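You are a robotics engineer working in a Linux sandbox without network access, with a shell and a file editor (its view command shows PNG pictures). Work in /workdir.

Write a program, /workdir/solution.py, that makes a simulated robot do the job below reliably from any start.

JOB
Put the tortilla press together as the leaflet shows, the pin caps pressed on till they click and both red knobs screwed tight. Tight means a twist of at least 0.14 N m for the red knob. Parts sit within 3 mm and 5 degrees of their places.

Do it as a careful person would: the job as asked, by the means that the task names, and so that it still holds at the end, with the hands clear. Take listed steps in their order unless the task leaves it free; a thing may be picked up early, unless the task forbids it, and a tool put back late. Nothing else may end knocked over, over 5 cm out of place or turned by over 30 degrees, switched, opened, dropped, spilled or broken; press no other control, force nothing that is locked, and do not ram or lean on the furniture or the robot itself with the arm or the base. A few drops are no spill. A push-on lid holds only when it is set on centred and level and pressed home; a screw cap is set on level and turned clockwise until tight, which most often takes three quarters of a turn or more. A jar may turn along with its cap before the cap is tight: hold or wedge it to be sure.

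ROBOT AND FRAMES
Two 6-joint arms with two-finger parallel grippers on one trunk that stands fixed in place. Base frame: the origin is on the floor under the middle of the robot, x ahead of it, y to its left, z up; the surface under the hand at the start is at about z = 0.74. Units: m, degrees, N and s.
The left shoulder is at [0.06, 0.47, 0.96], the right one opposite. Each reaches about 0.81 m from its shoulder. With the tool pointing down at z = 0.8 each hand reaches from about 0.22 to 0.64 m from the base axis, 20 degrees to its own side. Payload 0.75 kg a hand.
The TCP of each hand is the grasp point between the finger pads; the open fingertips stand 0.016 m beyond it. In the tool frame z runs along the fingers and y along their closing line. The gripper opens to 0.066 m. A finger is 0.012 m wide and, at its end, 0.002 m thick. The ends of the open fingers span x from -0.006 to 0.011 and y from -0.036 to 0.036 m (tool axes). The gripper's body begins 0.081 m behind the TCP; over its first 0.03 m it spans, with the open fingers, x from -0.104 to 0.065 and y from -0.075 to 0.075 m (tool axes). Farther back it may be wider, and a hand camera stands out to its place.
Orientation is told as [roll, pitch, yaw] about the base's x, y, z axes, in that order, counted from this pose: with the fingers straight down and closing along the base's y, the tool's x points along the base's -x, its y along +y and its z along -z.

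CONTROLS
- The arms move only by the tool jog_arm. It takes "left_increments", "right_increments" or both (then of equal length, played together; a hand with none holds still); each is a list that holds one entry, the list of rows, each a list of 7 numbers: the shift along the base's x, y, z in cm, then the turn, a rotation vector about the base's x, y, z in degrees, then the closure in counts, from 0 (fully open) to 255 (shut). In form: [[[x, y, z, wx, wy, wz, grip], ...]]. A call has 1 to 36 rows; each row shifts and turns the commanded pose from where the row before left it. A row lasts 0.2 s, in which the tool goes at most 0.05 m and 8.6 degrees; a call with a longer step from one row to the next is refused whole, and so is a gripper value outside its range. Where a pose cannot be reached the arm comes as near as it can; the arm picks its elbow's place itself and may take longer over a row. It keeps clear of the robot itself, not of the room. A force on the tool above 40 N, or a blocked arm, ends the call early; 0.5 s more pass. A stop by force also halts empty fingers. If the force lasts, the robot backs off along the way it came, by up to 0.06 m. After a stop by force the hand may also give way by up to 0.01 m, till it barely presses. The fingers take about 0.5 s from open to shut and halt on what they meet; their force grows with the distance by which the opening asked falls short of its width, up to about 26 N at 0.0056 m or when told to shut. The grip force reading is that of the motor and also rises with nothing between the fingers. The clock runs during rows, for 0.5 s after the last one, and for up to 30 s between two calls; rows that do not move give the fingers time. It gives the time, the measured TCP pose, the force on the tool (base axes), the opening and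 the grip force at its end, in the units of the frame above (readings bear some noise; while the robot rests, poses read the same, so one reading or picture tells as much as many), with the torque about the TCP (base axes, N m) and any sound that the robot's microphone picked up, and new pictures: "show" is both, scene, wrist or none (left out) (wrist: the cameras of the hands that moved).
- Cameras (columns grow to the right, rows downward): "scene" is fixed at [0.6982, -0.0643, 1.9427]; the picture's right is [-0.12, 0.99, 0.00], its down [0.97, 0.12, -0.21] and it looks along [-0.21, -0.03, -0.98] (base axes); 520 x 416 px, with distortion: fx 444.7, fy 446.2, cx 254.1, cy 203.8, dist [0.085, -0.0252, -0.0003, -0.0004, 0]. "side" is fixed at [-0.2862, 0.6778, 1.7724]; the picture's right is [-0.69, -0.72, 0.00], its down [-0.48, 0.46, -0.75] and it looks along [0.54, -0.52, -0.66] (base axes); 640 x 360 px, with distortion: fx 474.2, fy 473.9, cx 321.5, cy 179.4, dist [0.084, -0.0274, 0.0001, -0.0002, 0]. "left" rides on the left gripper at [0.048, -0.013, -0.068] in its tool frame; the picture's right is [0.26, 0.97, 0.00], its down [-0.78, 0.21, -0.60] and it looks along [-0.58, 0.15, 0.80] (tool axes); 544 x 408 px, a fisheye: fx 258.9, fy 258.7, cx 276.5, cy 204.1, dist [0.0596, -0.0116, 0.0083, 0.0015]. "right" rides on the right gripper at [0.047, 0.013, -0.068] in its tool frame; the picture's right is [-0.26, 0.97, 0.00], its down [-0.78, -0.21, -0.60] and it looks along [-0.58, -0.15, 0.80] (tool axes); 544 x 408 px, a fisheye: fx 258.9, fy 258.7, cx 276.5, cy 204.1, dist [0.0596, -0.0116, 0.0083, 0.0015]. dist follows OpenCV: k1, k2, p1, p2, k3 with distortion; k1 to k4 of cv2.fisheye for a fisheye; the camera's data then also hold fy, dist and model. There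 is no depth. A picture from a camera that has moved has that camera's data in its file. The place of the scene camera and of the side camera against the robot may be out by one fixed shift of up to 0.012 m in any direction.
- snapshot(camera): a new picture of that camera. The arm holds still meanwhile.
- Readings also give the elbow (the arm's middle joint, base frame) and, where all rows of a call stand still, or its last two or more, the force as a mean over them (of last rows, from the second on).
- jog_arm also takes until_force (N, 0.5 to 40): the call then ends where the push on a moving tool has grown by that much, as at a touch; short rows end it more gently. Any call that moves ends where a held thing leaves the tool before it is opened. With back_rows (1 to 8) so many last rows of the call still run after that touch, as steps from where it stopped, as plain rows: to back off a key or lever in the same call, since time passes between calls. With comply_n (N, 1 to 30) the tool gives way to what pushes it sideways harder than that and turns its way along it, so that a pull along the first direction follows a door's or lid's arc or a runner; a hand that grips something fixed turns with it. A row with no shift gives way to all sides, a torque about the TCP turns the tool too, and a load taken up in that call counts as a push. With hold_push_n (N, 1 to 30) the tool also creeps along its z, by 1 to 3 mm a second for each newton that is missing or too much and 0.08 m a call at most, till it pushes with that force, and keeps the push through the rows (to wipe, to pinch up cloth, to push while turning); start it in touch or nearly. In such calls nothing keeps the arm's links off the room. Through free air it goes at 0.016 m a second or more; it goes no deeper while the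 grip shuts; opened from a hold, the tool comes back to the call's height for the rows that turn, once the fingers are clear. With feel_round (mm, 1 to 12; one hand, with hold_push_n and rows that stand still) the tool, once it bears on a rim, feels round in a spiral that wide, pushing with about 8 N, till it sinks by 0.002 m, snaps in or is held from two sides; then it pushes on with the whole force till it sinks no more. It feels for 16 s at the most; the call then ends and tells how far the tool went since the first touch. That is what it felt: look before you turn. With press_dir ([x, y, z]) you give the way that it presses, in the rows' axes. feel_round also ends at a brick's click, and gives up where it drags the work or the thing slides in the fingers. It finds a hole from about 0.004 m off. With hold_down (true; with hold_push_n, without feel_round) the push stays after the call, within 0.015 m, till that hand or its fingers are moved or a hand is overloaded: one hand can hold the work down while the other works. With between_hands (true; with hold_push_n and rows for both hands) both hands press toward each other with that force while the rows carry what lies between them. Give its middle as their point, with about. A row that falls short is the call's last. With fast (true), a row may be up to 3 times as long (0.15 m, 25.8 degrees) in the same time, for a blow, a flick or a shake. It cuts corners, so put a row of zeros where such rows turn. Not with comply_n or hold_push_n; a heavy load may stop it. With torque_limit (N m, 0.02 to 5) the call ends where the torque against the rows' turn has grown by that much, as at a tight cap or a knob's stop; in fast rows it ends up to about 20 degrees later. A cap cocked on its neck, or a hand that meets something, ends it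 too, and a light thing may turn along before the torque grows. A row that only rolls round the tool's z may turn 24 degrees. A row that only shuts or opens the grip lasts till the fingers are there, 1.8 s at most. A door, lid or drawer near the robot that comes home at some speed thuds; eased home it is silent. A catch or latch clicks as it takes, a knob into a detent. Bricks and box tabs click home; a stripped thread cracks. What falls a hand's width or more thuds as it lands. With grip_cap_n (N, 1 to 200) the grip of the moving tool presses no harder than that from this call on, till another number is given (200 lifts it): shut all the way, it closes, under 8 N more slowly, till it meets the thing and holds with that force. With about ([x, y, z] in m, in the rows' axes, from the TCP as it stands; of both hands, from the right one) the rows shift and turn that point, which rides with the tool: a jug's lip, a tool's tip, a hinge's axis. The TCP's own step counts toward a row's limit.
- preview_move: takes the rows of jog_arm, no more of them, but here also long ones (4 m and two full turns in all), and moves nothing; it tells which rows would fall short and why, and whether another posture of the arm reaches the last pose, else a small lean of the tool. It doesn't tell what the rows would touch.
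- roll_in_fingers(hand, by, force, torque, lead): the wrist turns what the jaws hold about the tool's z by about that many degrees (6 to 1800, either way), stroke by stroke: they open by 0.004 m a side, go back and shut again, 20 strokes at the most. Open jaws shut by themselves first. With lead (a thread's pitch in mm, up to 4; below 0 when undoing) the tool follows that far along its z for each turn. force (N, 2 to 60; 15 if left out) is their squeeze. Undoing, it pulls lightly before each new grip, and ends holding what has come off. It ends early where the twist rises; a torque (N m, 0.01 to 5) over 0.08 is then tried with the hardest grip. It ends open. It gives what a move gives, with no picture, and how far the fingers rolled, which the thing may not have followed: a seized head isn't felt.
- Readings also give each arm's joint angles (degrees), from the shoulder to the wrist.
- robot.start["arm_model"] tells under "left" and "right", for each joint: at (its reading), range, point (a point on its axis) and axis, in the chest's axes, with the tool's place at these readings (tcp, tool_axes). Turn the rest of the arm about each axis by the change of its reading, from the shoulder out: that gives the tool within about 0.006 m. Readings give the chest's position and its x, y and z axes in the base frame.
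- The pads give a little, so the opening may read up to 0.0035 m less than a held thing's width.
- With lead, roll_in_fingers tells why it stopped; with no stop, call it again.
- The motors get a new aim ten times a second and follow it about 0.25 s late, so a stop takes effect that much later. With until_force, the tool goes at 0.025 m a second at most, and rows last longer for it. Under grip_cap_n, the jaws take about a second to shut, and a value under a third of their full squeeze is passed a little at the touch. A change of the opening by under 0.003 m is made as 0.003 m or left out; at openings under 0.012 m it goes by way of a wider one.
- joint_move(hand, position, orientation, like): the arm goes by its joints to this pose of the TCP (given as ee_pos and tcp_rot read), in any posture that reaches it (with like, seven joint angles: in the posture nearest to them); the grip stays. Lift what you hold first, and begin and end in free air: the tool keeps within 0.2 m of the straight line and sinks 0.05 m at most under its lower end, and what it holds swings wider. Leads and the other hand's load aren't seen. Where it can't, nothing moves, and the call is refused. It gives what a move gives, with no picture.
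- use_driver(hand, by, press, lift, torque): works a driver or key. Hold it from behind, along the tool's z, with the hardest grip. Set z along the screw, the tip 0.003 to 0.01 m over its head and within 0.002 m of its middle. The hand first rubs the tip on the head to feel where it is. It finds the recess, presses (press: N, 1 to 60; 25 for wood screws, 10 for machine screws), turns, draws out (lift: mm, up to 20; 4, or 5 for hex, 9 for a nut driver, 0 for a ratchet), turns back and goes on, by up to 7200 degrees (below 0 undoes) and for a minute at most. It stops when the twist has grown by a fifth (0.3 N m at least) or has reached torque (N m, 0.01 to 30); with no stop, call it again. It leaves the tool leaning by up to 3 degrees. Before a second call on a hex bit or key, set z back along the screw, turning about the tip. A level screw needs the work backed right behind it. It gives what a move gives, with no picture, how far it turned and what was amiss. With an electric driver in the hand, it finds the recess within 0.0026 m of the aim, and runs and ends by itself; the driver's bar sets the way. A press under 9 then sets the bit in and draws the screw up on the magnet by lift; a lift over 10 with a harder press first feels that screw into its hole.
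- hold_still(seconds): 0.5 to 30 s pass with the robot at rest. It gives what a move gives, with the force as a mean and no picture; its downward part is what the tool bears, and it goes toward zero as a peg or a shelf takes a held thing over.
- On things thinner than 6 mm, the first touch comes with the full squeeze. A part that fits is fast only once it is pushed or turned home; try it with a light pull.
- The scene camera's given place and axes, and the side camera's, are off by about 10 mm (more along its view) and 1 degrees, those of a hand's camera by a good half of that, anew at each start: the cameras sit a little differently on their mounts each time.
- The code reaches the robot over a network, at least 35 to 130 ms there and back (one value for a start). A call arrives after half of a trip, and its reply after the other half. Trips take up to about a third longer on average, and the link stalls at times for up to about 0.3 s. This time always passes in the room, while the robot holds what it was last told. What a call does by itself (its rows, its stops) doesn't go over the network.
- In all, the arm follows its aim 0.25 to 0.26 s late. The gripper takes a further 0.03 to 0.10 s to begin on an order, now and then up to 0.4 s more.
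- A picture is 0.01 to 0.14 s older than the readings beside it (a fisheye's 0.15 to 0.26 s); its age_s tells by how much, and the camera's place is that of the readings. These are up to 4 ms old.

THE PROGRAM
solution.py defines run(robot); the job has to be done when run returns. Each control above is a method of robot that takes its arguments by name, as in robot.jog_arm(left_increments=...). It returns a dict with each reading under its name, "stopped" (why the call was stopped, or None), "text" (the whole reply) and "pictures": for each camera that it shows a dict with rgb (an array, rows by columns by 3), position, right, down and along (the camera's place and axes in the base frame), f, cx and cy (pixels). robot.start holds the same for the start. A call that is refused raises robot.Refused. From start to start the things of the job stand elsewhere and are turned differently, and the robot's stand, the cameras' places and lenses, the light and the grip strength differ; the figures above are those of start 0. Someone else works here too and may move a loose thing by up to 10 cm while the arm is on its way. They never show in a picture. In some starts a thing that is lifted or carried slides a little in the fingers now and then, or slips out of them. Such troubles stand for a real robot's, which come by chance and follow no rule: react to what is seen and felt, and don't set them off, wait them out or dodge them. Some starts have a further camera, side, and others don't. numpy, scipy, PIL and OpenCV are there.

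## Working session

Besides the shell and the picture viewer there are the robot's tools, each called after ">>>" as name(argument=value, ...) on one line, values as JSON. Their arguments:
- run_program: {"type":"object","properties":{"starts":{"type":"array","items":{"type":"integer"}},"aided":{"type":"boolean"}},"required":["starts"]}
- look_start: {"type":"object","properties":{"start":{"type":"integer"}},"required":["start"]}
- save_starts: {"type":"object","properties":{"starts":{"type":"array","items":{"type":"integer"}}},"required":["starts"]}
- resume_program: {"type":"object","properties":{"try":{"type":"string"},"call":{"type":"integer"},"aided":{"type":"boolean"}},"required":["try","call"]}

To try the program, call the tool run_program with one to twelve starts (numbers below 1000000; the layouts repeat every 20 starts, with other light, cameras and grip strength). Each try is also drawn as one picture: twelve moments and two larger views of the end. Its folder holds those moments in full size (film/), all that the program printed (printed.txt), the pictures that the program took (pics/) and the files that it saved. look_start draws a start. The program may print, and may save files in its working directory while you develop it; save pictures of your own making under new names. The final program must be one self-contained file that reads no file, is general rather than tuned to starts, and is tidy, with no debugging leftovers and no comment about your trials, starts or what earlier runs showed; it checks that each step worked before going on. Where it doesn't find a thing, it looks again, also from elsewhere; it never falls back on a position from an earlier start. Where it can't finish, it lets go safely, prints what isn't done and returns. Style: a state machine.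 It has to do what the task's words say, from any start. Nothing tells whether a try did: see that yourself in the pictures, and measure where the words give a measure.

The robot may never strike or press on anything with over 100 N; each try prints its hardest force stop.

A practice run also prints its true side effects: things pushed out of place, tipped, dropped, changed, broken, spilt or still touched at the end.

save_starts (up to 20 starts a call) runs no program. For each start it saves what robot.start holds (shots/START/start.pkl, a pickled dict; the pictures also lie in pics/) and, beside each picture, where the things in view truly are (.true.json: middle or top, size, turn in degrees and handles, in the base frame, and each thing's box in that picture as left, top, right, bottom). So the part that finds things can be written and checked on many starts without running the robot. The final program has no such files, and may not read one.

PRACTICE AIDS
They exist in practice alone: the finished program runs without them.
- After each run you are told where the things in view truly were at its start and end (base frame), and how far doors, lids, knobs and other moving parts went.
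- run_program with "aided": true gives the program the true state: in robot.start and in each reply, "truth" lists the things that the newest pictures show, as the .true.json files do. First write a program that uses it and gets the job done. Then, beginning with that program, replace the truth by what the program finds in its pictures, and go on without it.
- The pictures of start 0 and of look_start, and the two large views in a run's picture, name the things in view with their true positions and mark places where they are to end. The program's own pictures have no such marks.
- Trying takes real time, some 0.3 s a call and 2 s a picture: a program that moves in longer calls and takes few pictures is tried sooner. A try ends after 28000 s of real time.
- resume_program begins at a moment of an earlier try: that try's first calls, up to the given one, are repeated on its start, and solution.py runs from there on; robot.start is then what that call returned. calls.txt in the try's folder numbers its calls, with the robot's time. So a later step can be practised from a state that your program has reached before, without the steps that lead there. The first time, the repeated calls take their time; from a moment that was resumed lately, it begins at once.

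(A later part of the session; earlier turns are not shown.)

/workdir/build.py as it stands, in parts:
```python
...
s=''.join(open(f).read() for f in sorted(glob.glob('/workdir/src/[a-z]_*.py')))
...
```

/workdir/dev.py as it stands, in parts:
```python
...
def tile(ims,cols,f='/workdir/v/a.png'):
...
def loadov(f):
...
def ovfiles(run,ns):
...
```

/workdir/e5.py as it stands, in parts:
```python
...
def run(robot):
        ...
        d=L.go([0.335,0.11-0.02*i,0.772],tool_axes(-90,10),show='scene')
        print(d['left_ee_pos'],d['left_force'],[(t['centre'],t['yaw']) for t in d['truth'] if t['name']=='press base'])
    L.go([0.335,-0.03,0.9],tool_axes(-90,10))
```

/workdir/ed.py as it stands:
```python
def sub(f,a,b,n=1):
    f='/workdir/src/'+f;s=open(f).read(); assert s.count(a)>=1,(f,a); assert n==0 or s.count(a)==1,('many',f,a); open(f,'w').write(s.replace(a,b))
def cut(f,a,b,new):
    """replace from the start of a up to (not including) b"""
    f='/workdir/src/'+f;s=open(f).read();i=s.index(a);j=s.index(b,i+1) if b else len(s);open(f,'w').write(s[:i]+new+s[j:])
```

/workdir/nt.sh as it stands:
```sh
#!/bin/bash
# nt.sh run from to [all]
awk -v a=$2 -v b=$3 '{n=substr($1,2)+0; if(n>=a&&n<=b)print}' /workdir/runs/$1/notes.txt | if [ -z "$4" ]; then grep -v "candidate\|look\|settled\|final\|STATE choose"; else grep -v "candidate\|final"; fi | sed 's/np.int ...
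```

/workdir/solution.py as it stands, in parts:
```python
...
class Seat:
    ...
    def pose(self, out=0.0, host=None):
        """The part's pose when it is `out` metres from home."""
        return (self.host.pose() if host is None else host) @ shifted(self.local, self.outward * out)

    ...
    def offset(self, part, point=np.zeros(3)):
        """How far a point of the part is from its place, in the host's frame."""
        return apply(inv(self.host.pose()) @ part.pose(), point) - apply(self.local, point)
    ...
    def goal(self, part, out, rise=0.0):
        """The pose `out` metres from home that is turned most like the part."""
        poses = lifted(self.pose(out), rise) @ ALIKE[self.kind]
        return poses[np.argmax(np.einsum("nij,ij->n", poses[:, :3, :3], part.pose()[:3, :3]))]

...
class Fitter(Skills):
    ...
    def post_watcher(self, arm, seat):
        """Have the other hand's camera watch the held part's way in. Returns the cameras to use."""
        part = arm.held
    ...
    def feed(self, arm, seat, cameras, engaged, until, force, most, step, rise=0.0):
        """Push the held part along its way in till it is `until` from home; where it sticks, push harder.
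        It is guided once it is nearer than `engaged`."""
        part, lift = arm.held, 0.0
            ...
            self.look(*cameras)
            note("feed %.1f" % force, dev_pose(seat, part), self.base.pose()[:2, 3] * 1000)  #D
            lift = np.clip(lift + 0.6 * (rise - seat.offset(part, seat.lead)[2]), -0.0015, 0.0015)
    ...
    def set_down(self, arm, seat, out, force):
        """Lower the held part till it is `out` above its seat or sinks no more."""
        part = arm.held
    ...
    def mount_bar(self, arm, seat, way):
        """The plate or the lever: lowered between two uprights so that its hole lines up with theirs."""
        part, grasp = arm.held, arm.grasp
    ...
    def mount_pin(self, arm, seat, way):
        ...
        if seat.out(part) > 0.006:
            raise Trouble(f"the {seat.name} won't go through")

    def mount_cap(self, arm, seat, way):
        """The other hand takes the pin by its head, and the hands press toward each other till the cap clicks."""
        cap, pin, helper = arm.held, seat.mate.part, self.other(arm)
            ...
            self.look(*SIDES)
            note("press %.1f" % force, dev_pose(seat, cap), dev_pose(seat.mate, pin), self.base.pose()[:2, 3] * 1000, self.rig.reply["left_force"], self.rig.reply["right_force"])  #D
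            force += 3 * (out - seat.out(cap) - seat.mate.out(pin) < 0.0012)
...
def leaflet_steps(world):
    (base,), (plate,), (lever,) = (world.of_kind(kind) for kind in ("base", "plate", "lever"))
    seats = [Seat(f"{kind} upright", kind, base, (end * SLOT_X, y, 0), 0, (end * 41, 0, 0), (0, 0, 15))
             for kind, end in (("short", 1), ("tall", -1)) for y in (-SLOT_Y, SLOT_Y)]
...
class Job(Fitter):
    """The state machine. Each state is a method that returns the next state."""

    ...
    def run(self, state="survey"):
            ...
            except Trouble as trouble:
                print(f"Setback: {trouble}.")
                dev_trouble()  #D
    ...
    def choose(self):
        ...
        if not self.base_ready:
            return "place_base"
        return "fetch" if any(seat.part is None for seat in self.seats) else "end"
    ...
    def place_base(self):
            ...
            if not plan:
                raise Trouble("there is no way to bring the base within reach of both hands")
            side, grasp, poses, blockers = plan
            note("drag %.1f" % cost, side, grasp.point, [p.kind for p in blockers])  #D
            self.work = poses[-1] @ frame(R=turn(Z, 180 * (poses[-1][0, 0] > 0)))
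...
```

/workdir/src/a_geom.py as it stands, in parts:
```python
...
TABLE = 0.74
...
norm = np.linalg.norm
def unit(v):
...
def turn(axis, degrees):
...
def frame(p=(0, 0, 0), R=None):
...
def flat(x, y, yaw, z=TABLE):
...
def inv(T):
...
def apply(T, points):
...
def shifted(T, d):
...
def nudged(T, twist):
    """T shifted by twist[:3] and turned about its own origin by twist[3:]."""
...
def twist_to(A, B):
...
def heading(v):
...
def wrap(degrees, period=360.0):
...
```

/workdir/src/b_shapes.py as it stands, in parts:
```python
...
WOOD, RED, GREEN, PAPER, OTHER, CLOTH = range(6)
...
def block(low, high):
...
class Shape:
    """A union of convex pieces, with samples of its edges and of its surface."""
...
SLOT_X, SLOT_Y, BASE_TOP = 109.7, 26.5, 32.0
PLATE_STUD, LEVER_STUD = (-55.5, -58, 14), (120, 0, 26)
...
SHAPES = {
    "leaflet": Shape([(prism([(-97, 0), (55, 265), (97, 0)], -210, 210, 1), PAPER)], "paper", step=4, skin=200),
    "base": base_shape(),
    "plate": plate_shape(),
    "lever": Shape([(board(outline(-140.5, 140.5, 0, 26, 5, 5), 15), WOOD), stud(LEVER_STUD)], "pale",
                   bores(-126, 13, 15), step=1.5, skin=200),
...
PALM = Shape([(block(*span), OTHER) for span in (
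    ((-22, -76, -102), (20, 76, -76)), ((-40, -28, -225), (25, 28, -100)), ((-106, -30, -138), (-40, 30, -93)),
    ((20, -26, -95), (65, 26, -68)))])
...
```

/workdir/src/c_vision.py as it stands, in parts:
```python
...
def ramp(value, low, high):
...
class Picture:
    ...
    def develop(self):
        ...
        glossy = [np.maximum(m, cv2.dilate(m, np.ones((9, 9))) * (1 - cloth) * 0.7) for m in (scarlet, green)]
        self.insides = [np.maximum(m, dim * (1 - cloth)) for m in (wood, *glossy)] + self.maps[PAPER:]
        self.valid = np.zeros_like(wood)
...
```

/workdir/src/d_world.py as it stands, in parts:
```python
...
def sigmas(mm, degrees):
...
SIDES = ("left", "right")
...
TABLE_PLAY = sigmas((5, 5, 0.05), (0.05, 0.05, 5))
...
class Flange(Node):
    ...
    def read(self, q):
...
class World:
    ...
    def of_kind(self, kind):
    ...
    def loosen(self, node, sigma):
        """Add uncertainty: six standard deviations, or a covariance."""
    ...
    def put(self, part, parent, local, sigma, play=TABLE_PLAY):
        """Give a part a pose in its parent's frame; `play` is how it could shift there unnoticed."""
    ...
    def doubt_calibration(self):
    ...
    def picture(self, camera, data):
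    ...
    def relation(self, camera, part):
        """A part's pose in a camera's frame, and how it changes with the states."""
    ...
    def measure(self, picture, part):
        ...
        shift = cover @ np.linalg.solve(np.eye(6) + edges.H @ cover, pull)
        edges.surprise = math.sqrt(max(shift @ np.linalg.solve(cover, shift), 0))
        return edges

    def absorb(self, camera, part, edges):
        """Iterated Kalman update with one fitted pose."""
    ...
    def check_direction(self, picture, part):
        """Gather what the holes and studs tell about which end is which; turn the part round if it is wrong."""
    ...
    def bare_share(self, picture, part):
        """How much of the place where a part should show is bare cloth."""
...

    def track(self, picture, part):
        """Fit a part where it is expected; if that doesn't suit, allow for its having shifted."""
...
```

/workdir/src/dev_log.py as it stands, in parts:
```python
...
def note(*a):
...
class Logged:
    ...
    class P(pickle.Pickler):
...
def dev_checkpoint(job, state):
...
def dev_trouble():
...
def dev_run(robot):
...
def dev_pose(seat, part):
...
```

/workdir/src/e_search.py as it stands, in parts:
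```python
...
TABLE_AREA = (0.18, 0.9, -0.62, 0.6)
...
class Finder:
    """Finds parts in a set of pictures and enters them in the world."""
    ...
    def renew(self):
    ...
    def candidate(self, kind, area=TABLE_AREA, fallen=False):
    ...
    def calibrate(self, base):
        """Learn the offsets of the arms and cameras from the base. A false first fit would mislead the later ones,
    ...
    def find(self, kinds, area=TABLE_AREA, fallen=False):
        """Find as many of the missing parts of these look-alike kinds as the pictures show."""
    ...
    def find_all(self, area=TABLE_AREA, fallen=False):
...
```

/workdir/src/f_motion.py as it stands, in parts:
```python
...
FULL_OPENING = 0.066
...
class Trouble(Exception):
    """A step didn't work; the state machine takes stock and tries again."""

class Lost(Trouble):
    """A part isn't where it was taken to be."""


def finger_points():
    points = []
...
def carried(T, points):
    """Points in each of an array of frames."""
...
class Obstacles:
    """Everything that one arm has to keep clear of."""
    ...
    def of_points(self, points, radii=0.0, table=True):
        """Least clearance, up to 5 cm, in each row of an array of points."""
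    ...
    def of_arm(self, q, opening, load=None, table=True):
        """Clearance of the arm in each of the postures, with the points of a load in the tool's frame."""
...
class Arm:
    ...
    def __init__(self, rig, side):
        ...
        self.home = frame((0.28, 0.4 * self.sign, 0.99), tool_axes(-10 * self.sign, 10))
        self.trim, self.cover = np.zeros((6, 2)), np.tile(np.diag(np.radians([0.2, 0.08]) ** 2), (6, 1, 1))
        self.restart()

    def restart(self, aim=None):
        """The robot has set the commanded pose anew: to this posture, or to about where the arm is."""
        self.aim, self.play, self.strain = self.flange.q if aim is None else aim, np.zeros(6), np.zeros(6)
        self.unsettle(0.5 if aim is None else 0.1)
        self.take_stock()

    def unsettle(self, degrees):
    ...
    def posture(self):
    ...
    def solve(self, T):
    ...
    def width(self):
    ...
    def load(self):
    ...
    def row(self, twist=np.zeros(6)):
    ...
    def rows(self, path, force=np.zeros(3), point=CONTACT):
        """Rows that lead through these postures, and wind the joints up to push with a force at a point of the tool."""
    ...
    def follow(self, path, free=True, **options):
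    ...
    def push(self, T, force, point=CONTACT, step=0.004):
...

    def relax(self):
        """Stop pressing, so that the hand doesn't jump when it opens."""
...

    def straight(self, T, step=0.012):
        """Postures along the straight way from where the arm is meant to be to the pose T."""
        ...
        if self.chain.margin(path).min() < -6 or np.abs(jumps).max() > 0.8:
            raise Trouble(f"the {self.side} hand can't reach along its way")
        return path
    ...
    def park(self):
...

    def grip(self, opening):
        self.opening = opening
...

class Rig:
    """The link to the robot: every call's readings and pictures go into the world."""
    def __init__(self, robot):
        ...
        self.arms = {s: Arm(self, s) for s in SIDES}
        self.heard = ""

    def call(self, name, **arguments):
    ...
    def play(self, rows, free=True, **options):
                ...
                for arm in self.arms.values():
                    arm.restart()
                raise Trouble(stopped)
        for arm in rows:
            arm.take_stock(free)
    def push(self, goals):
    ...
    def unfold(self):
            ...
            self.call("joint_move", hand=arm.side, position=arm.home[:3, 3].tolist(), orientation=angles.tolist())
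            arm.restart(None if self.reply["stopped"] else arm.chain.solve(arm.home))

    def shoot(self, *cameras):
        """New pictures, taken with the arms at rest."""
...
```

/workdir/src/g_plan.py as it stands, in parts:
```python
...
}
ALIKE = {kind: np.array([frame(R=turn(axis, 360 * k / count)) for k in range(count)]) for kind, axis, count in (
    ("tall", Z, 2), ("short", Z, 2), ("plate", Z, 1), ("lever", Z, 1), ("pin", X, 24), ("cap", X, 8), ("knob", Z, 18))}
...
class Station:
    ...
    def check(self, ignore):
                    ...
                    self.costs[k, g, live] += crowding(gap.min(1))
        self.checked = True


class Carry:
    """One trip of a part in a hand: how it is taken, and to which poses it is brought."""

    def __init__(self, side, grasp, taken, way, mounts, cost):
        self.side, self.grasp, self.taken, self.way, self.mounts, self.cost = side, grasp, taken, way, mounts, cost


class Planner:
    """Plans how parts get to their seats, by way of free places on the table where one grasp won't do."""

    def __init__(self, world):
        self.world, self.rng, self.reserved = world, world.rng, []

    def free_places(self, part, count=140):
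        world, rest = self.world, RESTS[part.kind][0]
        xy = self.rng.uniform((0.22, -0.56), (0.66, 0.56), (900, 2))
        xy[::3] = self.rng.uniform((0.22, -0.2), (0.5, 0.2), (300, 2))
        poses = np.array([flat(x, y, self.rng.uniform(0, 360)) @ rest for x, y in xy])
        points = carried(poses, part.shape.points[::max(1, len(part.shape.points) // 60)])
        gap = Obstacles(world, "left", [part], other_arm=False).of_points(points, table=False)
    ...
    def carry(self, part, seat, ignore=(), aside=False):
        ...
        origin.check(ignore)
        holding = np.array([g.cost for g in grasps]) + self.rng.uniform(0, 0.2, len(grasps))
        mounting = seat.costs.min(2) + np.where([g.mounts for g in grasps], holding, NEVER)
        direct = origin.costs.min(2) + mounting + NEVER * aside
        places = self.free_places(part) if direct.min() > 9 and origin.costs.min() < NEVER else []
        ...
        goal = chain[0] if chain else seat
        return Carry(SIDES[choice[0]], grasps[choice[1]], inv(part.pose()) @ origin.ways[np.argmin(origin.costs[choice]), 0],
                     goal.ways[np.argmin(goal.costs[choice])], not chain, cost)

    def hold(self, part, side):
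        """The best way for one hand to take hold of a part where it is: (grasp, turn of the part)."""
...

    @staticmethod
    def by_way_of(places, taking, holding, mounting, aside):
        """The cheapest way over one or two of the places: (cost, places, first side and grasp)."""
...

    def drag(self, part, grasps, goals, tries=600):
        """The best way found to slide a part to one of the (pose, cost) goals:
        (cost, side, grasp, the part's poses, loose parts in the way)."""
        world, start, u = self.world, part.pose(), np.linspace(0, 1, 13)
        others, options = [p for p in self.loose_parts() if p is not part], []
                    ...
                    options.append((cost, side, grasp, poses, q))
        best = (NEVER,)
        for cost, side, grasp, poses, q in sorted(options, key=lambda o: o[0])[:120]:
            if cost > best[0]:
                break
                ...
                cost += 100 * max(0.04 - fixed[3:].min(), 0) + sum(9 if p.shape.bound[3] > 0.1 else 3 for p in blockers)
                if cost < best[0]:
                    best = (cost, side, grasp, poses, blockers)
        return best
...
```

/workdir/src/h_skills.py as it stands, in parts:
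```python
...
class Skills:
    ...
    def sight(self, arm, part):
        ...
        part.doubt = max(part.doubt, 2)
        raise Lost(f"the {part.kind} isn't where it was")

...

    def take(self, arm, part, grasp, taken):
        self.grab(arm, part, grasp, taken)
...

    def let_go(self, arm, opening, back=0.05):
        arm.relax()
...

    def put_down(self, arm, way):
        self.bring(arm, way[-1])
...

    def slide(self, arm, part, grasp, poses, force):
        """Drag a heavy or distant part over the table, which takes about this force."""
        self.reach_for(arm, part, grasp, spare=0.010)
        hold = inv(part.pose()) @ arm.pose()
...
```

View /workdir/v/a.png

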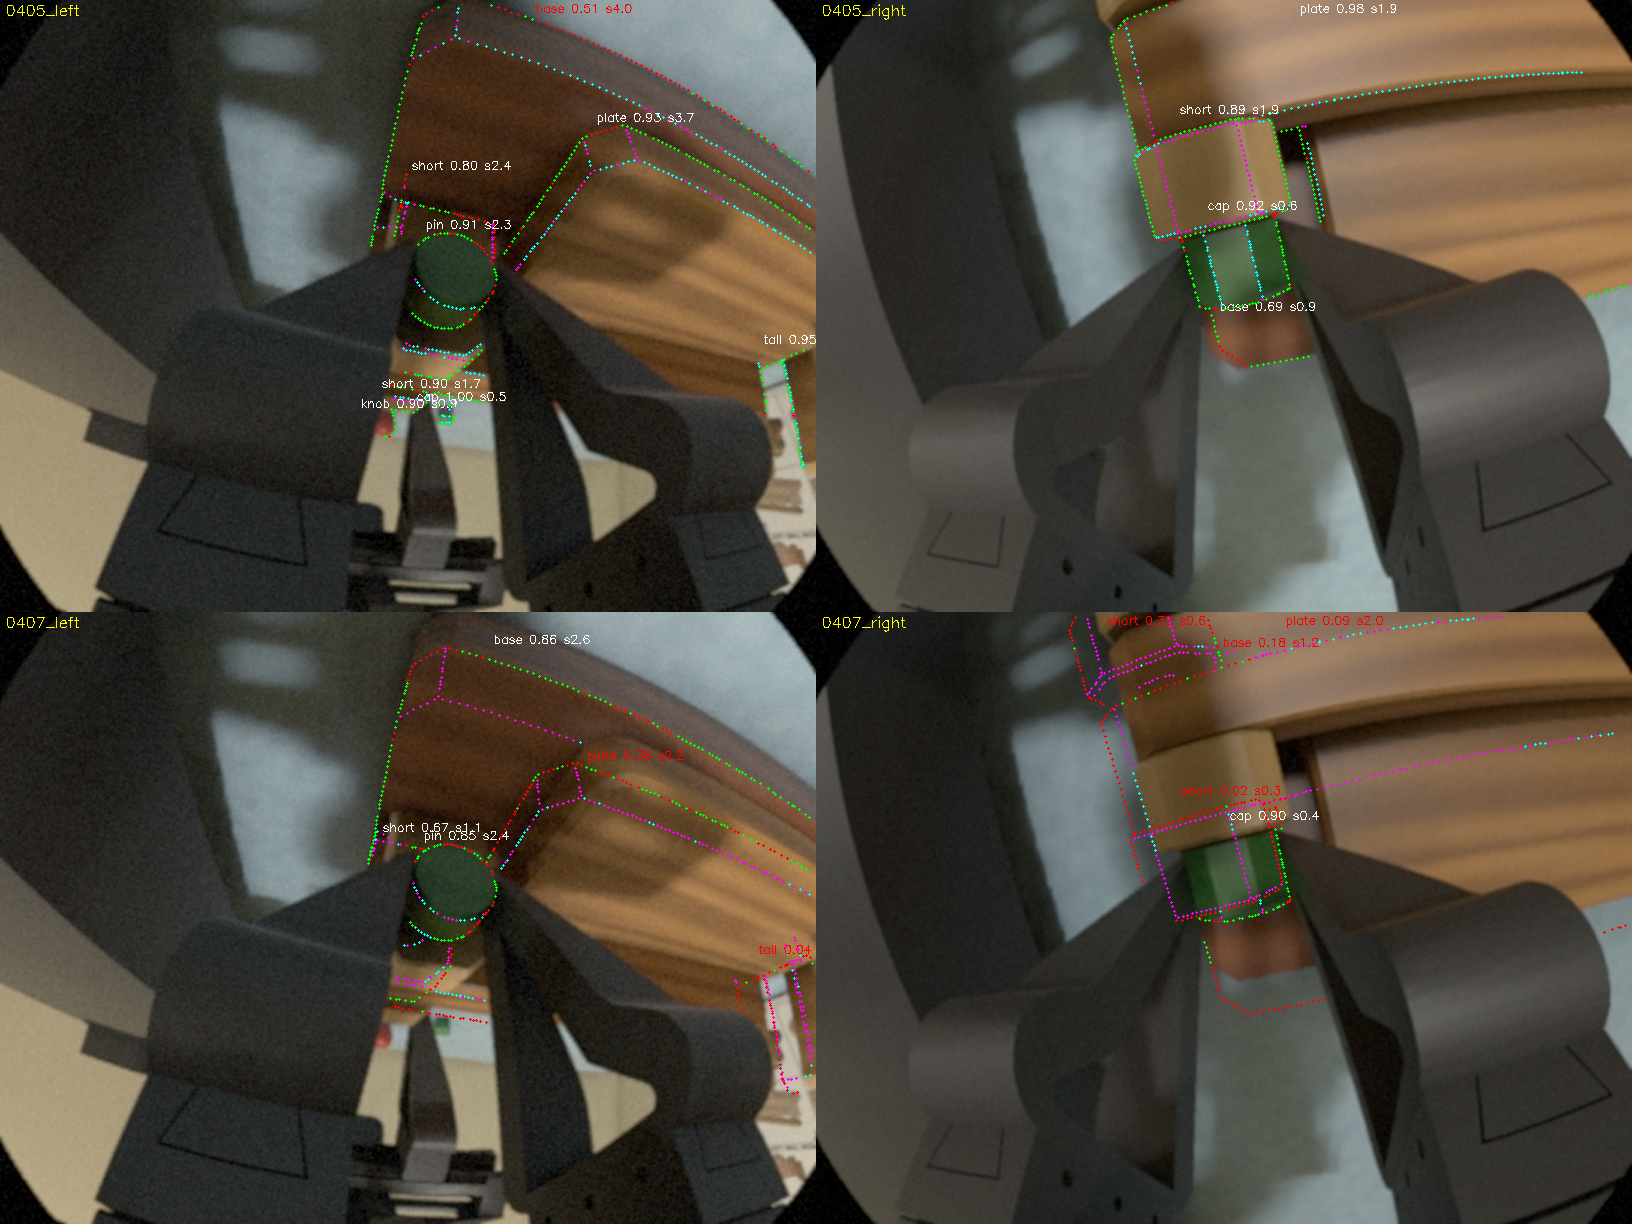

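```bash
cd /workdir && cat > t20.py <<'EOF'
exec(open('/workdir/dev.py').read())
for run,n,pts in (('019_start16','405l',[(400,40),(470,85),(500,100),(200,150),(130,300),(100,120),(200,30)]),('018_start16','312l',[(125,60),(128,130),(130,20),(260,40)])):
    W,pic=loadov(ovfiles(run,[n])[0])
    rgb=cv2.GaussianBlur(pic.raw.astype(np.float32),(0,0),1);log=np.log(rgb+6)
    for x,y in pts:print(n,(x,y),rgb[y,x],'red %.2f yel %.2f light %.2f'%(log[y,x,0]-log[y,x,1]-pic.tone[0],log[y,x,1]-log[y,x,2]-pic.tone[1],rgb[y,x].max()/pic.tone[2]),[round(float(m[y,x]),2) for m in pic.maps])
EOF
python3 t20.py
```

```text
405l (400, 40) [60.85 48.05 44.1 ] red 0.35 yel 0.10 light 0.51 [1.0, 0.0, 0.0, 0.0, 1.0, 0.0]
405l (470, 85) [65.11 52.79 48.67] red 0.33 yel 0.10 light 0.55 [0.9, 0.0, 0.0, 0.0, 1.0, 0.0]
405l (500, 100) [69.98 57.48 52.62] red 0.32 yel 0.11 light 0.59 [0.84, 0.0, 0.0, 0.08, 1.0, 0.0]
405l (200, 150) [ 88.51 100.78 103.77] red 0.02 yel -0.00 light 0.87 [0.0, 0.0, 0.0, 0.0, 1.0, 1.0]
405l (130, 300) [12.58 10.75  8.65] red 0.24 yel 0.16 light 0.11 [0.0, 0.0, 0.0, 0.0, 1.0, 0.0]
405l (100, 120) [12.59 13.31 11.28] red 0.10 yel 0.14 light 0.11 [0.0, 0.0, 0.0, 0.0, 1.0, 0.0]
405l (200, 30) [49.66 56.28 55.51] red 0.03 yel 0.04 light 0.47 [0.0, 0.0, 0.0, 0.0, 1.0, 1.0]
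312l (125, 60) [60.21 42.95 34.51] red 0.43 yel 0.21 light 0.42 [1.0, 0.0, 0.0, 0.0, 1.0, 0.0]
312l (128, 130) [53.25 42.04 36.9 ] red 0.34 yel 0.13 light 0.37 [0.64, 0.0, 0.0, 0.0, 1.0, 0.0]
312l (130, 20) [41.63 34.26 30.49] red 0.30 yel 0.12 light 0.29 [0.0, 0.0, 0.0, 0.0, 1.0, 0.0]
312l (260, 40) [66.64 74.01 67.26] red 0.04 yel 0.11 light 0.52 [0.0, 0.0, 0.0, 0.0, 1.0, 1.0]
```

```bash
cd /workdir && W=200 ./nt.sh 018_start16 374 460 | grep -v shifted | sed 's/rot \[[^]]*\]//' | cut -c1-110
```

```text
[374 573] watch right 17.2
[376 581] align lever 0 17.5 [2.086 -1.92 -14.629 -3.387 -0.028 0.298] []
[378 583] align lever 1 2.4 [1.205 -1.611 0.84 -0.105 -0.168 -0.022] []
[379 584] align lever 0 11.4 [1.21 -1.733 -11.358 -0.139 -0.129 -0.027] []
[381 586] align lever 1 0.8 [-0.115 -0.096 -0.318 0.055 0.119 -0.069] []
[383 588] lower at [0.1 -0.8 34.8]  lead [0.1 -1.1 35. ]
[385 590] lower at [-0.8 0.3 27. ]  lead [-0.7 0.1 27.5]
[387 593] lower at [-1.1 -0.8 14. ]  lead [-1.1 -0.5 14.1]
[388 594] align lever 0 10.1 [-0.677 -1.095 -9.673 0.625 -0.006 0.221] []
[391 597] align lever 1 0.5 [0.026 -0.712 0.252 0.189 0.004 0.334] []
[392 598] down at [0.1 0.5 2.9]  lead [0.2 1.1 3.8]
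[396 603] left lever at [0.4 1. 0. ]  lead [0.4 1.3 -0.1]
[397 604] left lever at [0.2 0.5 0.3]  lead [0.2 0.8 0.1]
[400 620] == STATE fetch
[400 620] carry pin cost 3.2 direct 3.2 ((0), (5)) []
[407 631] gripped pin 20.6 force 25.3
[410 641] watch right 16.4
[412 648] align pin 0 19.4 [3.254 6.45 -17.097 0.925 -0.353 0.13 ] []
[414 650] align pin 1 1.1 [0.452 -0.081 0.349 -0.153 0.017 0.681] []
[415 651] align pin 0 8.8 [0.582 -4.087 -7.307 -0.203 0.022 0.728] []
[418 654] align pin 1 1.1 [0.089 0.743 -0.625 0.001 0.002 -0.122] []
[424 658] feed 1.0 at [-0.5 -88.2 0.6]  lead [-0.7 -88.2 0.9] [364.859 21.328]
[426 660] feed 1.0 at [-1.2 -83.5 -0.3]  lead [-1.4 -83.5 -0.2] [364.767 21.393]
[428 662] feed 1.0 at [-2.7 -80.4 -0.3]  lead [-2.9 -80.4 -0.3] [364.984 21.131]
[430 665] feed 1.0 at [-2.1 -79.8 -0.2]  lead [-2.3 -79.8 -0.5] [365.496 21.016]
[432 667] feed 1.5 at [-0.4 -73.5 0.7]  lead [-0.2 -73.5 0.4] [365.001 21.08 ]
[434 669] feed 1.5 at [-0.4 -64.8 0.5]  lead [-0.5 -64.8 0.2] [365.087 21.12 ]
[436 671] feed 1.5 at [-0.4 -57.5 0.3]  lead [-0.4 -57.5 -0.1] [365.147 21.31 ]
[438 673] feed 1.5 at [0.1 -50.5 -0.3]  lead [0. -50.5 -0.4] [365.175 21.247]
[440 675] feed 1.5 at [0. -43.6 -0. ]  lead [-0.1 -43.6 -0.4] [365.243 21.345]
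[442 677] feed 1.5 at [0.1 -36.8 -0.1]  lead [-0.1 -36.8 -0.1] [365.089 21.287]
[444 679] feed 1.5 at [0.1 -30.9 -0.2]  lead [0. -30.9 -0.2] [365.087 21.422]
[446 681] feed 1.5 at [-0.2 -24.7 -0.2]  lead [0. -24.7 -0.2] [365.007 21.378]
[448 683] feed 1.5 at [0.2 -18.5 0.1]  lead [0.4 -18.5 -0.1] [365.294 21.552]
[450 685] feed 1.5 at [0.4 -12.7 0.2]  lead [0.6 -12.7 -0.1] [365.384 21.719]
[452 687] feed 1.5 at [0.3 -6.8 0.7]  lead [0.6 -6.8 0.4] [365.326 21.856]
[454 689] feed 1.5 at [0.7 -0.8 0.8]  lead [0.4 -0.8 0.7] [365.373 22.172]
[458 694] left pin at [-0.6 -3.2 -0.1]  lead [-1.1 -3.2 -0.4]
```

```bash
cd /workdir && cp -r src src_old5 && cat > /tmp/e.py <<'EOF'
import sys; sys.path.insert(0,'/workdir')
from ed import *
# ---- vision
sub('c_vision.py','''        self.insides = [np.maximum(m, dim * (1 - cloth)) for m in (wood, *glossy)] + self.maps[PAPER:]''',
'''        brown = np.maximum(wood, 0.7 * ramp(red, 0.2, 0.3) * ramp(-red, -1.1, -0.9) * ramp(light, 0.15, 0.25))
        self.insides = [np.maximum(m, dim * (1 - cloth)) for m in (brown, *glossy)] + self.maps[PAPER:]''')
cut('d_world.py','    def track(self',None,'''    def track(self, picture, part, may_shift):
        """Fit a part where it is expected; if that doesn't suit, allow for its having shifted."""
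        edges = self.measure(picture, part)
        if may_shift and edges and edges.doubtful:
            firm = self.P.copy()
            self.loosen(part, part.play)
            again = self.measure(picture, part)
            needed = max(0.7, edges.quality + (0.15 if edges.surprise < 4.5 else -0.05))
            if again and again.support >= 20 and again.cornered and again.quality > needed:
                note("shifted", part.kind, picture.camera, "%.2f %.1f -> %.2f %.1f" % (edges.quality, edges.surprise, again.quality, again.surprise), twist_to(self.relation(picture.camera, part)[0], again.pose) * np.r_[[1000] * 3, [57.3] * 3])  #D
                return again
            self.P = firm
        return edges

    def learn(self, picture, part, edges):
        """Take over a fit if it is good enough."""
        edges.taken = edges.quality > 0.55 and edges.support >= 10 and edges.surprise < 6
        if edges.taken:
            self.absorb(picture.camera, part, edges)
            part.doubt = 0
            if part.kind in ("lever", "cap") and part.parent is None:
                self.check_direction(picture, part)
        return edges

    def observe(self, picture, parts, trust=False):
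        """Fit these parts in a picture, the doubtful ones last, and learn from the good fits. Returns the fits by
        part. A part hasn't shifted if something that is mounted on it is plainly still in its place."""
        fits, doubtful = {}, []
        for part in parts:
            edges = self.measure(picture, part) if part.known else None
            if edges and edges.doubtful and not trust:
                doubtful.append(part)
            elif edges:
                fits[part] = self.learn(picture, part, edges)
        for part in doubtful:
            anchored = any(p.parent is part and e.taken and e.support >= 40 and e.quality > 0.8 for p, e in fits.items())
            edges = self.track(picture, part, not anchored)
            if edges:
                fits[part] = self.learn(picture, part, edges)
        for part, edges in fits.items():
            if not edges.taken and not trust:
                part.doubt += 2 if self.bare_share(picture, part) > 0.3 else edges.support >= 25 and edges.quality < 0.3
        return fits


''')
sub('d_world.py','''shift), 0))
        return edges''','''shift), 0))
        edges.doubtful = edges.support >= 20 and (edges.quality < 0.65 or edges.surprise > 4.5)
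        return edges''')
# ---- motion
cut('f_motion.py','    def relax(self)','    def straight(','''    def relax(self, force=np.zeros(3)):
        """Stop pressing, but for this force, so that the hand doesn't jump when it opens."""
        if np.abs(self.strain).max() > 0.002:
            self.rig.play({self: self.rows([self.posture()] * 3, force)}, free=False)

    def roll(self, q, degrees, force=np.zeros(3), free=False):
        """Go to the posture q, but with the last joint at this angle."""
        start = self.meant + self.flange.local
        goal = np.r_[q[:5], math.radians(degrees)]
        path = np.linspace(start, goal, math.ceil(abs(goal[5] - start[5]) / 0.135 + 0.01) + 1)[1:]
        self.rig.play({self: self.rows(path, force)}, free)

''')
cut('f_motion.py','    def grip(self','class Rig','''    def grip(self, opening, most=200):
        self.opening = opening
        self.rig.play({self: [self.row()] * 3}, free=False, grip_cap_n=most)

    def twist(self):
        """The torque on the tool about the vertical."""
        return self.rig.reply[self.side + "_wrist_torque"][2]


''')
sub('f_motion.py','''        self.trim, self.cover = np.zeros((6, 2)), np.tile(np.diag(np.radians([0.2, 0.08]) ** 2), (6, 1, 1))
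        self.restart()
''','''        self.restart()
''')
sub('f_motion.py','''        self.unsettle(0.5 if aim is None else 0.1)
''','''        self.trim, self.cover = np.zeros((6, 2)), np.tile(np.diag(np.radians([0.2, 0.08]) ** 2), (6, 1, 1))
        self.unsettle(0.5 if aim is None else 0.1)
''')
sub('f_motion.py','''        self.heard = ""
''','''        self.heard, self.in_step = "", False
''')
sub('f_motion.py','''                    arm.restart()
                raise Trouble(stopped)''','''                    arm.restart()
                self.in_step = False
                raise Trouble(stopped)''')
sub('f_motion.py','''            arm.restart(None if self.reply["stopped"] else arm.chain.solve(arm.home))
''','''            arm.restart(None if self.reply["stopped"] else arm.chain.solve(arm.home))
        self.in_step = True
''')
sub('f_motion.py','''class Lost(Trouble):
    """A part isn't where it was taken to be."""


''','')
sub('h_skills.py','raise Lost(','raise Trouble(',0)
# ---- planning
sub('g_plan.py','''ALIKE = {''','''DRAG_GRASPS = {
    "base": [Grasp((x, 0, 26), Y * s, lean, 40, (lean / 15) ** 2) for x in (118, -118) for s in (1, -1) for lean in (0, 0, 15, -15)],
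    "plate": [grasp for x in (-45, 9, 65) for grasp in bar_grasps((x, 0, 32))],
    "lever": [grasp for x in (-110, -60, 0, 60, 100) for grasp in bar_grasps((x, 0, 15))],
}
DRAG_FORCES = {"base": 6.0, "plate": 1.5, "lever": 0.5}
ALIKE = {''')
sub('g_plan.py','''        poses = np.array([flat(x, y, self.rng.uniform(0, 360)) @ rest for x, y in xy])
''','''        yaws = self.rng.uniform(0, 360, len(xy))
        if nearby:
            xy = part.pose()[:2, 3] + self.rng.normal(size=xy.shape) * 0.11
            yaws = heading(part.pose()[:3, 0]) + self.rng.normal(size=len(xy)) * 40
        poses = np.array([flat(x, y, yaw) @ rest for (x, y), yaw in zip(xy, yaws)])
''')
sub('g_plan.py','def free_places(self, part, count=140):','def free_places(self, part, nearby=False, count=140):')
sub('g_plan.py','''        holding = np.array([g.cost for g in grasps]) + self.rng.uniform(0, 0.2, len(grasps))
        mounting = seat.costs.min(2) + np.where([g.mounts for g in grasps], holding, NEVER)
''','''        holding, mounting = np.array([g.cost for g in grasps]), seat.mounting() + self.rng.uniform(0, self.whim, len(grasps))
''')
sub('g_plan.py','''        self.checked = True
''','''        self.checked = True

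    def mounting(self):
        """What it costs each side and grasp to mount the part here."""
        return self.costs.min(2) + [g.cost if g.mounts else NEVER for g in GRASPS[self.kind]]
''')
sub('g_plan.py','''        self.world, self.rng, self.reserved = world, world.rng, []
''','''        self.world, self.rng = world, world.rng
        self.reserved, self.whim = [], 0.2
''')
sub('g_plan.py','''    """Plans how parts get to their seats, by way of free places on the table where one grasp won't do."""''','''    """Plans how parts get to their seats, by way of free places on the table where one grasp won't do.
    `reserved` is room to be kept free; `whim` is how freely it strays from the best grasp."""''')
cut('g_plan.py','class Carry:','class Planner','''class Carry:
    """One trip of a part in a hand: how it is taken, and to which poses it is brought."""

    def __init__(self, part, side, grasp, taken, way, mounts, cost):
        self.part, self.side, self.grasp, self.taken = part, side, grasp, taken
        self.way, self.mounts, self.cost = way, mounts, cost


class Drag:
    """A part's slide over the table through some poses, with the loose parts that are in the way."""

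    def __init__(self, part, side, grasp, poses, blockers, cost):
        self.part, self.side, self.grasp, self.poses, self.blockers, self.cost = part, side, grasp, poses, blockers, cost


''')
sub('g_plan.py','return Carry(SIDES[choice[0]]','return Carry(part, SIDES[choice[0]]')
cut('g_plan.py','    def hold(self','    @staticmethod\n    def by_way_of','''    def hold(self, part, sides):
        """The best way to take hold of a part that is in its seat: (side, grasp, turn of the part)."""
        grasps, station = GRASPS[part.kind], Station.resting(self.world, part.kind, part.pose(), sides=sides)
        station.check([part])
        costs = station.mounting() + self.rng.uniform(0, self.whim, len(grasps))
        choice = np.unravel_index(np.argmin(costs), costs.shape)
        if costs[choice] >= NEVER:
            raise Trouble(f"no hand can get at the {part.kind}")
        return SIDES[choice[0]], grasps[choice[1]], inv(part.pose()) @ station.ways[np.argmin(station.costs[choice]), 0]

    def way_down(self, arm):
        """The poses by which a hand can put what it holds on a free place."""
        choice = SIDES.index(arm.side), GRASPS[arm.held.kind].index(arm.grasp)
        places = sorted(self.free_places(arm.held), key=lambda p: p.cost + p.costs[choice].min())
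        for place in places[:25]:
            place.check([arm.held])
        place = min(places[:25], key=lambda p: p.cost + p.costs[choice].min(), default=None)
        if place is None or place.costs[choice].min() >= NEVER:
            raise Trouble(f"there is no place to put the {arm.held.kind} down")
        return place.ways[np.argmin(place.costs[choice])]

    def haul(self, part, seat):
        """A drag to a free place from which the part can be taken to the seat, or None."""
        places = self.free_places(part, nearby=True) + self.free_places(part)
        goals = [(p.ways[0, 0], p.cost + (p.costs.min(2) + seat.mounting()).min() + 20 * norm((p.ways[0, 0] - part.pose())[:3, 3]))
                 for p in places]
        goals = [goal for goal in sorted(goals, key=lambda goal: goal[1])[:25] if goal[1] < NEVER]
        return self.drag(part, goals, 1200) if goals else None

''')
cut('g_plan.py','    def drag(self','        world, start, u','''    def drag(self, part, goals, tries=600):
        """The best way found to slide a part to one of the (pose, cost) goals, or None."""
        grasps = DRAG_GRASPS[part.kind]
''')
sub('g_plan.py','''        best = (NEVER,)
''','''        best = None
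''')
sub('g_plan.py','if cost > best[0]:','if best and cost > best.cost:')
sub('g_plan.py','''                if cost < best[0]:
                    best = (cost, side, grasp, poses, blockers)''','''                if not best or cost < best.cost:
                    best = Drag(part, side, grasp, poses, blockers, cost)''')
# ---- skills
cut('h_skills.py','    def let_go(self','    def put_down(','''    def let_go(self, arm, opening, force=np.zeros(3)):
        arm.relax(force)
        arm.held = None
        arm.grip(min(opening, FULL_OPENING))
        arm.line(backed(arm.pose(), 0.05))

    def release(self, arm, parent, local, sigma, play=TABLE_PLAY, force=np.zeros(3)):
        """Open the hand, leaving the held part at this pose in the parent's frame."""
        part = arm.held
        arm.unsettle(part.shape.bound[3] * 4)
        self.world.put(part, parent, local, sigma, play)
        arm.held = None
        self.let_go(arm, arm.grasp.width + 0.016, force)
        return part

''')
sub('h_skills.py','''        arm.relax(force)
        arm.held = None
''','''        arm.relax(force)
''')
sub('h_skills.py','''    def slide(self, arm, part, grasp, poses, force):
        """Drag a heavy or distant part over the table, which takes about this force."""
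''','''    def slide(self, drag):
        """Drag a heavy or distant part over the table."""
        arm, part, grasp, poses, force = self.arms[drag.side], drag.part, drag.grasp, drag.poses, DRAG_FORCES[drag.part.kind]
''')
EOF
python3 /tmp/e.py && cat > src/i_mount.py <<'EOF'
# ---------------------------------------------------------------- mounting the parts

# For each kind: the shift from which it is brought in, how far out it can be left and still stay (both in mm), and the
# standard deviations (mm, degrees) by which it can move in its seat.
FITS = {
    "short": ((41, 0, 0), 45, (4, 0.3, 0.2), (0.4, 0.5, 1)),
    "tall": ((-41, 0, 0), 45, (4, 0.3, 0.2), (0.4, 0.5, 1)),
    "plate": ((0, 0, 57), 6, (3, 3, 0.2), (0.1, 0.1, 1.5)),
    "lever": ((0, 0, 40), 6, (3, 3, 0.2), (0.1, 0.1, 1.5)),
    "pin": ((0, -93, 0), 25, (2, 4, 0.4), (0.4, 0.01, 0.6)),
    "cap": ((0, 22, 0), 7, (2, 3, 0.4), (0.4, 5, 0.6)),
    "knob": ((0, 0, 22), 9, (0.3, 0.3, 2), (0.3, 0.3, 0.01)),
}
THREAD_PITCH, THREAD_TURNS = 0.001, 6
TIGHT = 0.25


class Seat:
    """Where a part of some kind belongs: its pose in the host's frame. `lead` is the point of the part that has to
    find its way in, and `needs` are the seats that it is joined to."""

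    def __init__(self, name, kind, host, place, yaw=0, lead=(0, 0, 0), sides=SIDES, needs=()):
        self.name, self.kind, self.host, self.sides, self.needs = name, kind, host, sides, needs
        self.local, self.lead = frame(np.array(place) / 1000, turn(Z, yaw)), np.array(lead) / 1000
        entry, stays, *play = FITS[kind]
        self.outward, self.depth, self.stays, self.play = unit(np.array(entry)), norm(entry) / 1000, stays / 1000, sigmas(*play)
        self.part, self.done, self.inspected = None, False, False

    def pose(self, out=0.0, host=None):
        """The part's pose when it is `out` metres from home."""
        return (self.host.pose() if host is None else host) @ shifted(self.local, self.outward * out)

    def inward(self):
        return -self.host.pose()[:3, :3] @ self.outward

    def offset(self, part, point=np.zeros(3)):
        """How far a point of the part is from its place, in the host's frame."""
        return apply(inv(self.host.pose()) @ part.pose(), point) - apply(self.local, point)

    def out(self, part):
        return self.offset(part) @ self.outward

    def aside(self, part):
        return norm(self.offset(part) - self.out(part) * self.outward)

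    def goal(self, part, out, rise=0.0):
        """The pose `out` metres from home that is turned most like the part."""
        poses = lifted(self.pose(out), rise) @ ALIKE[self.kind]
        return poses[np.argmax(np.einsum("nij,ij->n", poses[:, :3, :3], part.pose()[:3, :3]))]

    def tool(self, part, out, rise=0.0):
        """The pose of the hand that holds the part there."""
        return self.goal(part, out, rise) @ inv(part.local)

    def station(self, world, host=None):
        home, entry = (self.pose(out, host) @ ALIKE[self.kind] for out in (0.003, self.depth))
        return Station(world, self.kind, np.stack([home, entry, lifted(entry, 0.025)], 1), sides=self.sides)


class Fitter(Skills):
    """How each kind of part is mounted. Each fit_ method begins with the part in a hand, before its seat or partly
    in it, ends with the hand open and drawn back, and tells whether the part is home."""

    def post_watcher(self, arm, seat):
        """Have the other hand's camera watch the held part's way in. Returns the cameras to use."""
        part, base = arm.held, self.base.pose()
        poses = [seat.goal(part, out) for out in (seat.depth + 0.01, seat.depth / 2, 0.0)]
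        room = [(shape, T) for T in poses for shape, T in ((PALM, T @ inv(part.local)), (part.shape, T))]
        targets = [apply(poses[0], seat.lead), apply(poses[1], seat.lead), apply(poses[0], seat.lead * 0.6)]
        toward = (targets[0] - base[:3, 3]) @ base[:3, 0] * base[:3, 0] + Z * 0.08
        if part.kind == "knob":
            room += [(PALM, seat.tool(part, 0.0) @ frame(R=turn(Z, a))) for a in range(0, 360, 45)]
            toward = Z * 0.3 - Y * arm.sign
        return SIDES if self.watch(targets, toward, [self.other(arm)], extra=room) else [arm.side]

    def line_up(self, arm, seat, cameras, rise=0.0):
        """Bring the held part to where its way in begins, unless it is in already."""
        part = arm.held
        if seat.part is not part:
            self.align(arm, lambda: seat.goal(part, seat.depth + 0.004, 0.008), cameras, 0.003, needed=[seat.host], tries=2)
            self.align(arm, lambda: seat.goal(part, seat.depth, rise), cameras, 0.001, seat.lead)

    def feed(self, arm, seat, cameras, engaged, until, force, most, step, rise=0.0):
        """Push the held part along its way in till it is `until` from home; where it sticks, push harder.
        It is guided once it is nearer than `engaged`."""
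        part, lift = arm.held, 0.0
        while seat.out(part) > until + 0.0007 and force <= most:
            out = seat.out(part)
            T, lead = seat.tool(part, max(out - step, until - 0.0005), rise + lift), apply(part.local, seat.lead)
            if out - step > engaged:
                arm.line(T, 0.004)
            else:
                arm.push(T, seat.inward() * force, lead)
                lift = np.clip(lift + 0.6 * (rise - seat.offset(part, seat.lead)[2]), -0.0015, 0.0015)
                self.world.loosen(self.base, sigmas((0.7, 0.7, 0), (0, 0, 0.2)))
            self.check_hold(arm)
            self.look(*cameras)
            note("feed %.1f" % force, dev_pose(seat, part), self.base.pose()[:2, 3] * 1000)  #D
            if out - seat.out(part) < 0.35 * min(step, out - until + 0.002):
                force += 0.5

    def set_down(self, arm, seat, out, force):
        """Lower the held part till it is `out` above its seat or sinks no more."""
        part = arm.held
        for extra in (0, 1.5, 3):
            before = seat.out(part)
            arm.push(seat.tool(part, out), -Z * (force + extra))
            note("down", dev_pose(seat, part))  #D
            if seat.out(part) < out + 0.0008 or extra and before - seat.out(part) < 0.0002:
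                break

    def seated_pose(self, seat, part):
        """The held part's pose in the host's frame, as far as the seat leaves it free to differ from home."""
        offset = twist_to(seat.goal(part, 0.0), part.pose()).reshape(2, 3) @ seat.host.pose()[:3, :3]
        return nudged(seat.local, offset.ravel() * (seat.play > sigmas(1, 1.2)))

    def leave(self, arm, seat, force=0.0):
        """Let go of the held part in its seat, still pushing it home with this force."""
        seat.part = part = arm.held
        self.release(arm, seat.host, self.seated_pose(seat, part), seat.play * 0.5 + sigmas(0.2, 0), seat.play, seat.inward() * force)
        self.sight(arm, part)
        note("left", part.kind, dev_pose(seat, part))  #D

    def fit_upright(self, arm, seat):
        part = arm.held
        self.line_up(arm, seat, [arm.side], rise=0.0008)
        self.feed(arm, seat, [arm.side], 0.03, 0.0, 0.8, 1.9, 0.004, 0.0007)
        self.leave(arm, seat, 0.7)
        return seat.out(part) < 0.0015

    def fit_bar(self, arm, seat):
        """The plate or the lever: lowered between two uprights so that its hole lines up with theirs."""
        part, cameras = arm.held, self.post_watcher(arm, seat)
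        self.line_up(arm, seat, cameras)
        for out in (0.036, 0.027, 0.015):
            if seat.out(part) > out:
                arm.line(seat.tool(part, out), 0.004)
                self.look(*cameras)
                note("lower", dev_pose(seat, part))  #D
        self.align(arm, lambda: seat.goal(part, 0.004), cameras, 0.0009, seat.lead)
        self.set_down(arm, seat, 0.0, 1.5)
        self.leave(arm, seat)
        self.look(*cameras)
        note("left", part.kind, dev_pose(seat, part))  #D
        return max(norm(seat.offset(part, seat.lead)), norm(seat.offset(part))) < 0.0022

    def fit_pin(self, arm, seat):
        pin, cameras = arm.held, self.post_watcher(arm, seat)
        self.line_up(arm, seat, cameras)
        self.feed(arm, seat, cameras, 0.08, 0.002, 0.5, 4, 0.006)
        if seat.out(pin) > seat.stays:
            for joined in seat.needs:
                joined.inspected = False
            raise Trouble(f"the {seat.name} won't go through")
        self.leave(arm, seat, 0.7)
        return seat.out(pin) < 0.008

    def fit_cap(self, arm, seat):
        """The other hand takes the pin by its head, and the hands press toward each other till the cap clicks."""
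        cap, helper, (pin_seat,) = arm.held, self.other(arm), seat.needs
        pin = pin_seat.part
        self.grab(helper, pin, *self.planner.hold(pin, [helper.side])[1:])
        self.feed(helper, pin_seat, [helper.side], 1.0, 0.0008, 0.5, 1.1, 0.006)
        self.line_up(arm, seat, SIDES)
        self.feed(arm, seat, SIDES, 0.01, 0.003, 0.5, 1.1, 0.005)
        if seat.out(cap) + pin_seat.out(pin) > 0.009:
            raise Trouble(f"the {seat.name} doesn't go over its pin")
        axis, bias = seat.inward(), -0.08 * Z - 0.02 * np.sign(seat.local[0, 3]) * self.base.pose()[:3, 0]
        anchor, track = pin_seat.tool(pin, pin_seat.out(pin)), seat.tool(cap, seat.out(cap))

        def press(force):
            closed = ((arm.pose() - track) - (helper.pose() - anchor))[:3, 3] @ axis
            self.rig.push({arm: (shifted(track, axis * closed), (bias + axis) * force), helper: (anchor, (bias - axis) * force)})
            note("press %.1f" % force, dev_pose(seat, cap), dev_pose(pin_seat, pin), self.rig.reply["left_force"], self.rig.reply["right_force"])  #D

        self.rig.heard = ""
        for force in (3, 6, 9, 11, 13, 15, 17, 19, 21, 23):
            press(force)
            if self.rig.heard:
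                break
        clicked = bool(self.rig.heard)
        for share in (0.65, 0.3, 0.0):
            press(force * share)
        self.world.loosen(self.base, sigmas((2.5, 2.5, 0), (0, 0, 0.8)))
        self.look(*SIDES)
        note("eased", dev_pose(seat, cap), dev_pose(pin_seat, pin), self.base.pose()[:2, 3] * 1000)  #D
        if not clicked:
            press(-4.0)
            clicked = seat.out(cap) + pin_seat.out(pin) < 0.003
            if not clicked:
                raise Trouble(f"the {seat.name} won't click on")
            press(0.0)
        seat.done = True
        self.leave(arm, seat)
        self.leave(helper, pin_seat)
        return True

    def fit_knob(self, arm, seat):
        knob, cameras = arm.held, self.post_watcher(arm, seat)
        self.line_up(arm, seat, cameras)
        if seat.part is not knob:
            self.align(arm, lambda: seat.goal(knob, 0.015), cameras, 0.001)
            for out in (0.009, 0.006):
                self.set_down(arm, seat, out, 1.0)
            self.look(*cameras)
            note("knob", dev_pose(seat, knob))  #D
            if seat.out(knob) > seat.stays:
                raise Trouble(f"the {seat.name} doesn't go over its stud")
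        turns_left = THREAD_TURNS * (seat.part is not knob)
        self.world.put(knob, seat.host, self.seated_pose(seat, knob), seat.play, seat.play)
        seat.part, arm.held = knob, None
        tight = self.screw(arm, seat, turns_left * 360)
        hinge = seat.needs[0].needs[0].inward()
        for _ in range(2):
            arm.push(self.over_stud(arm, seat), hinge * 2.2)
        self.let_go(arm, 0.044, hinge * 0.5)
        for part in self.world.parts:
            if part.parent in (self.base, seat.host):
                self.world.loosen(part, part.play * 0.4)
        self.look(*cameras)
        note("left knob", tight, dev_pose(seat, knob), dev_pose(seat.needs[0], seat.host))  #D
        return tight

    def over_stud(self, arm, seat):
        """The upright pose of the hand round the knob, with the knob's host where it belongs."""
        T = swung(arm.pose(), arm.pose()[:3, 2], -Z, np.zeros(3))
        return frame(apply(seat.needs[0].pose(), seat.local[:3, 3]) + Z * (seat.out(seat.part) + 0.034), T[:3, :3])

    def stroke(self, arm, seat, opening):
        """The angles of the last joint between which the open hand can turn round the knob."""
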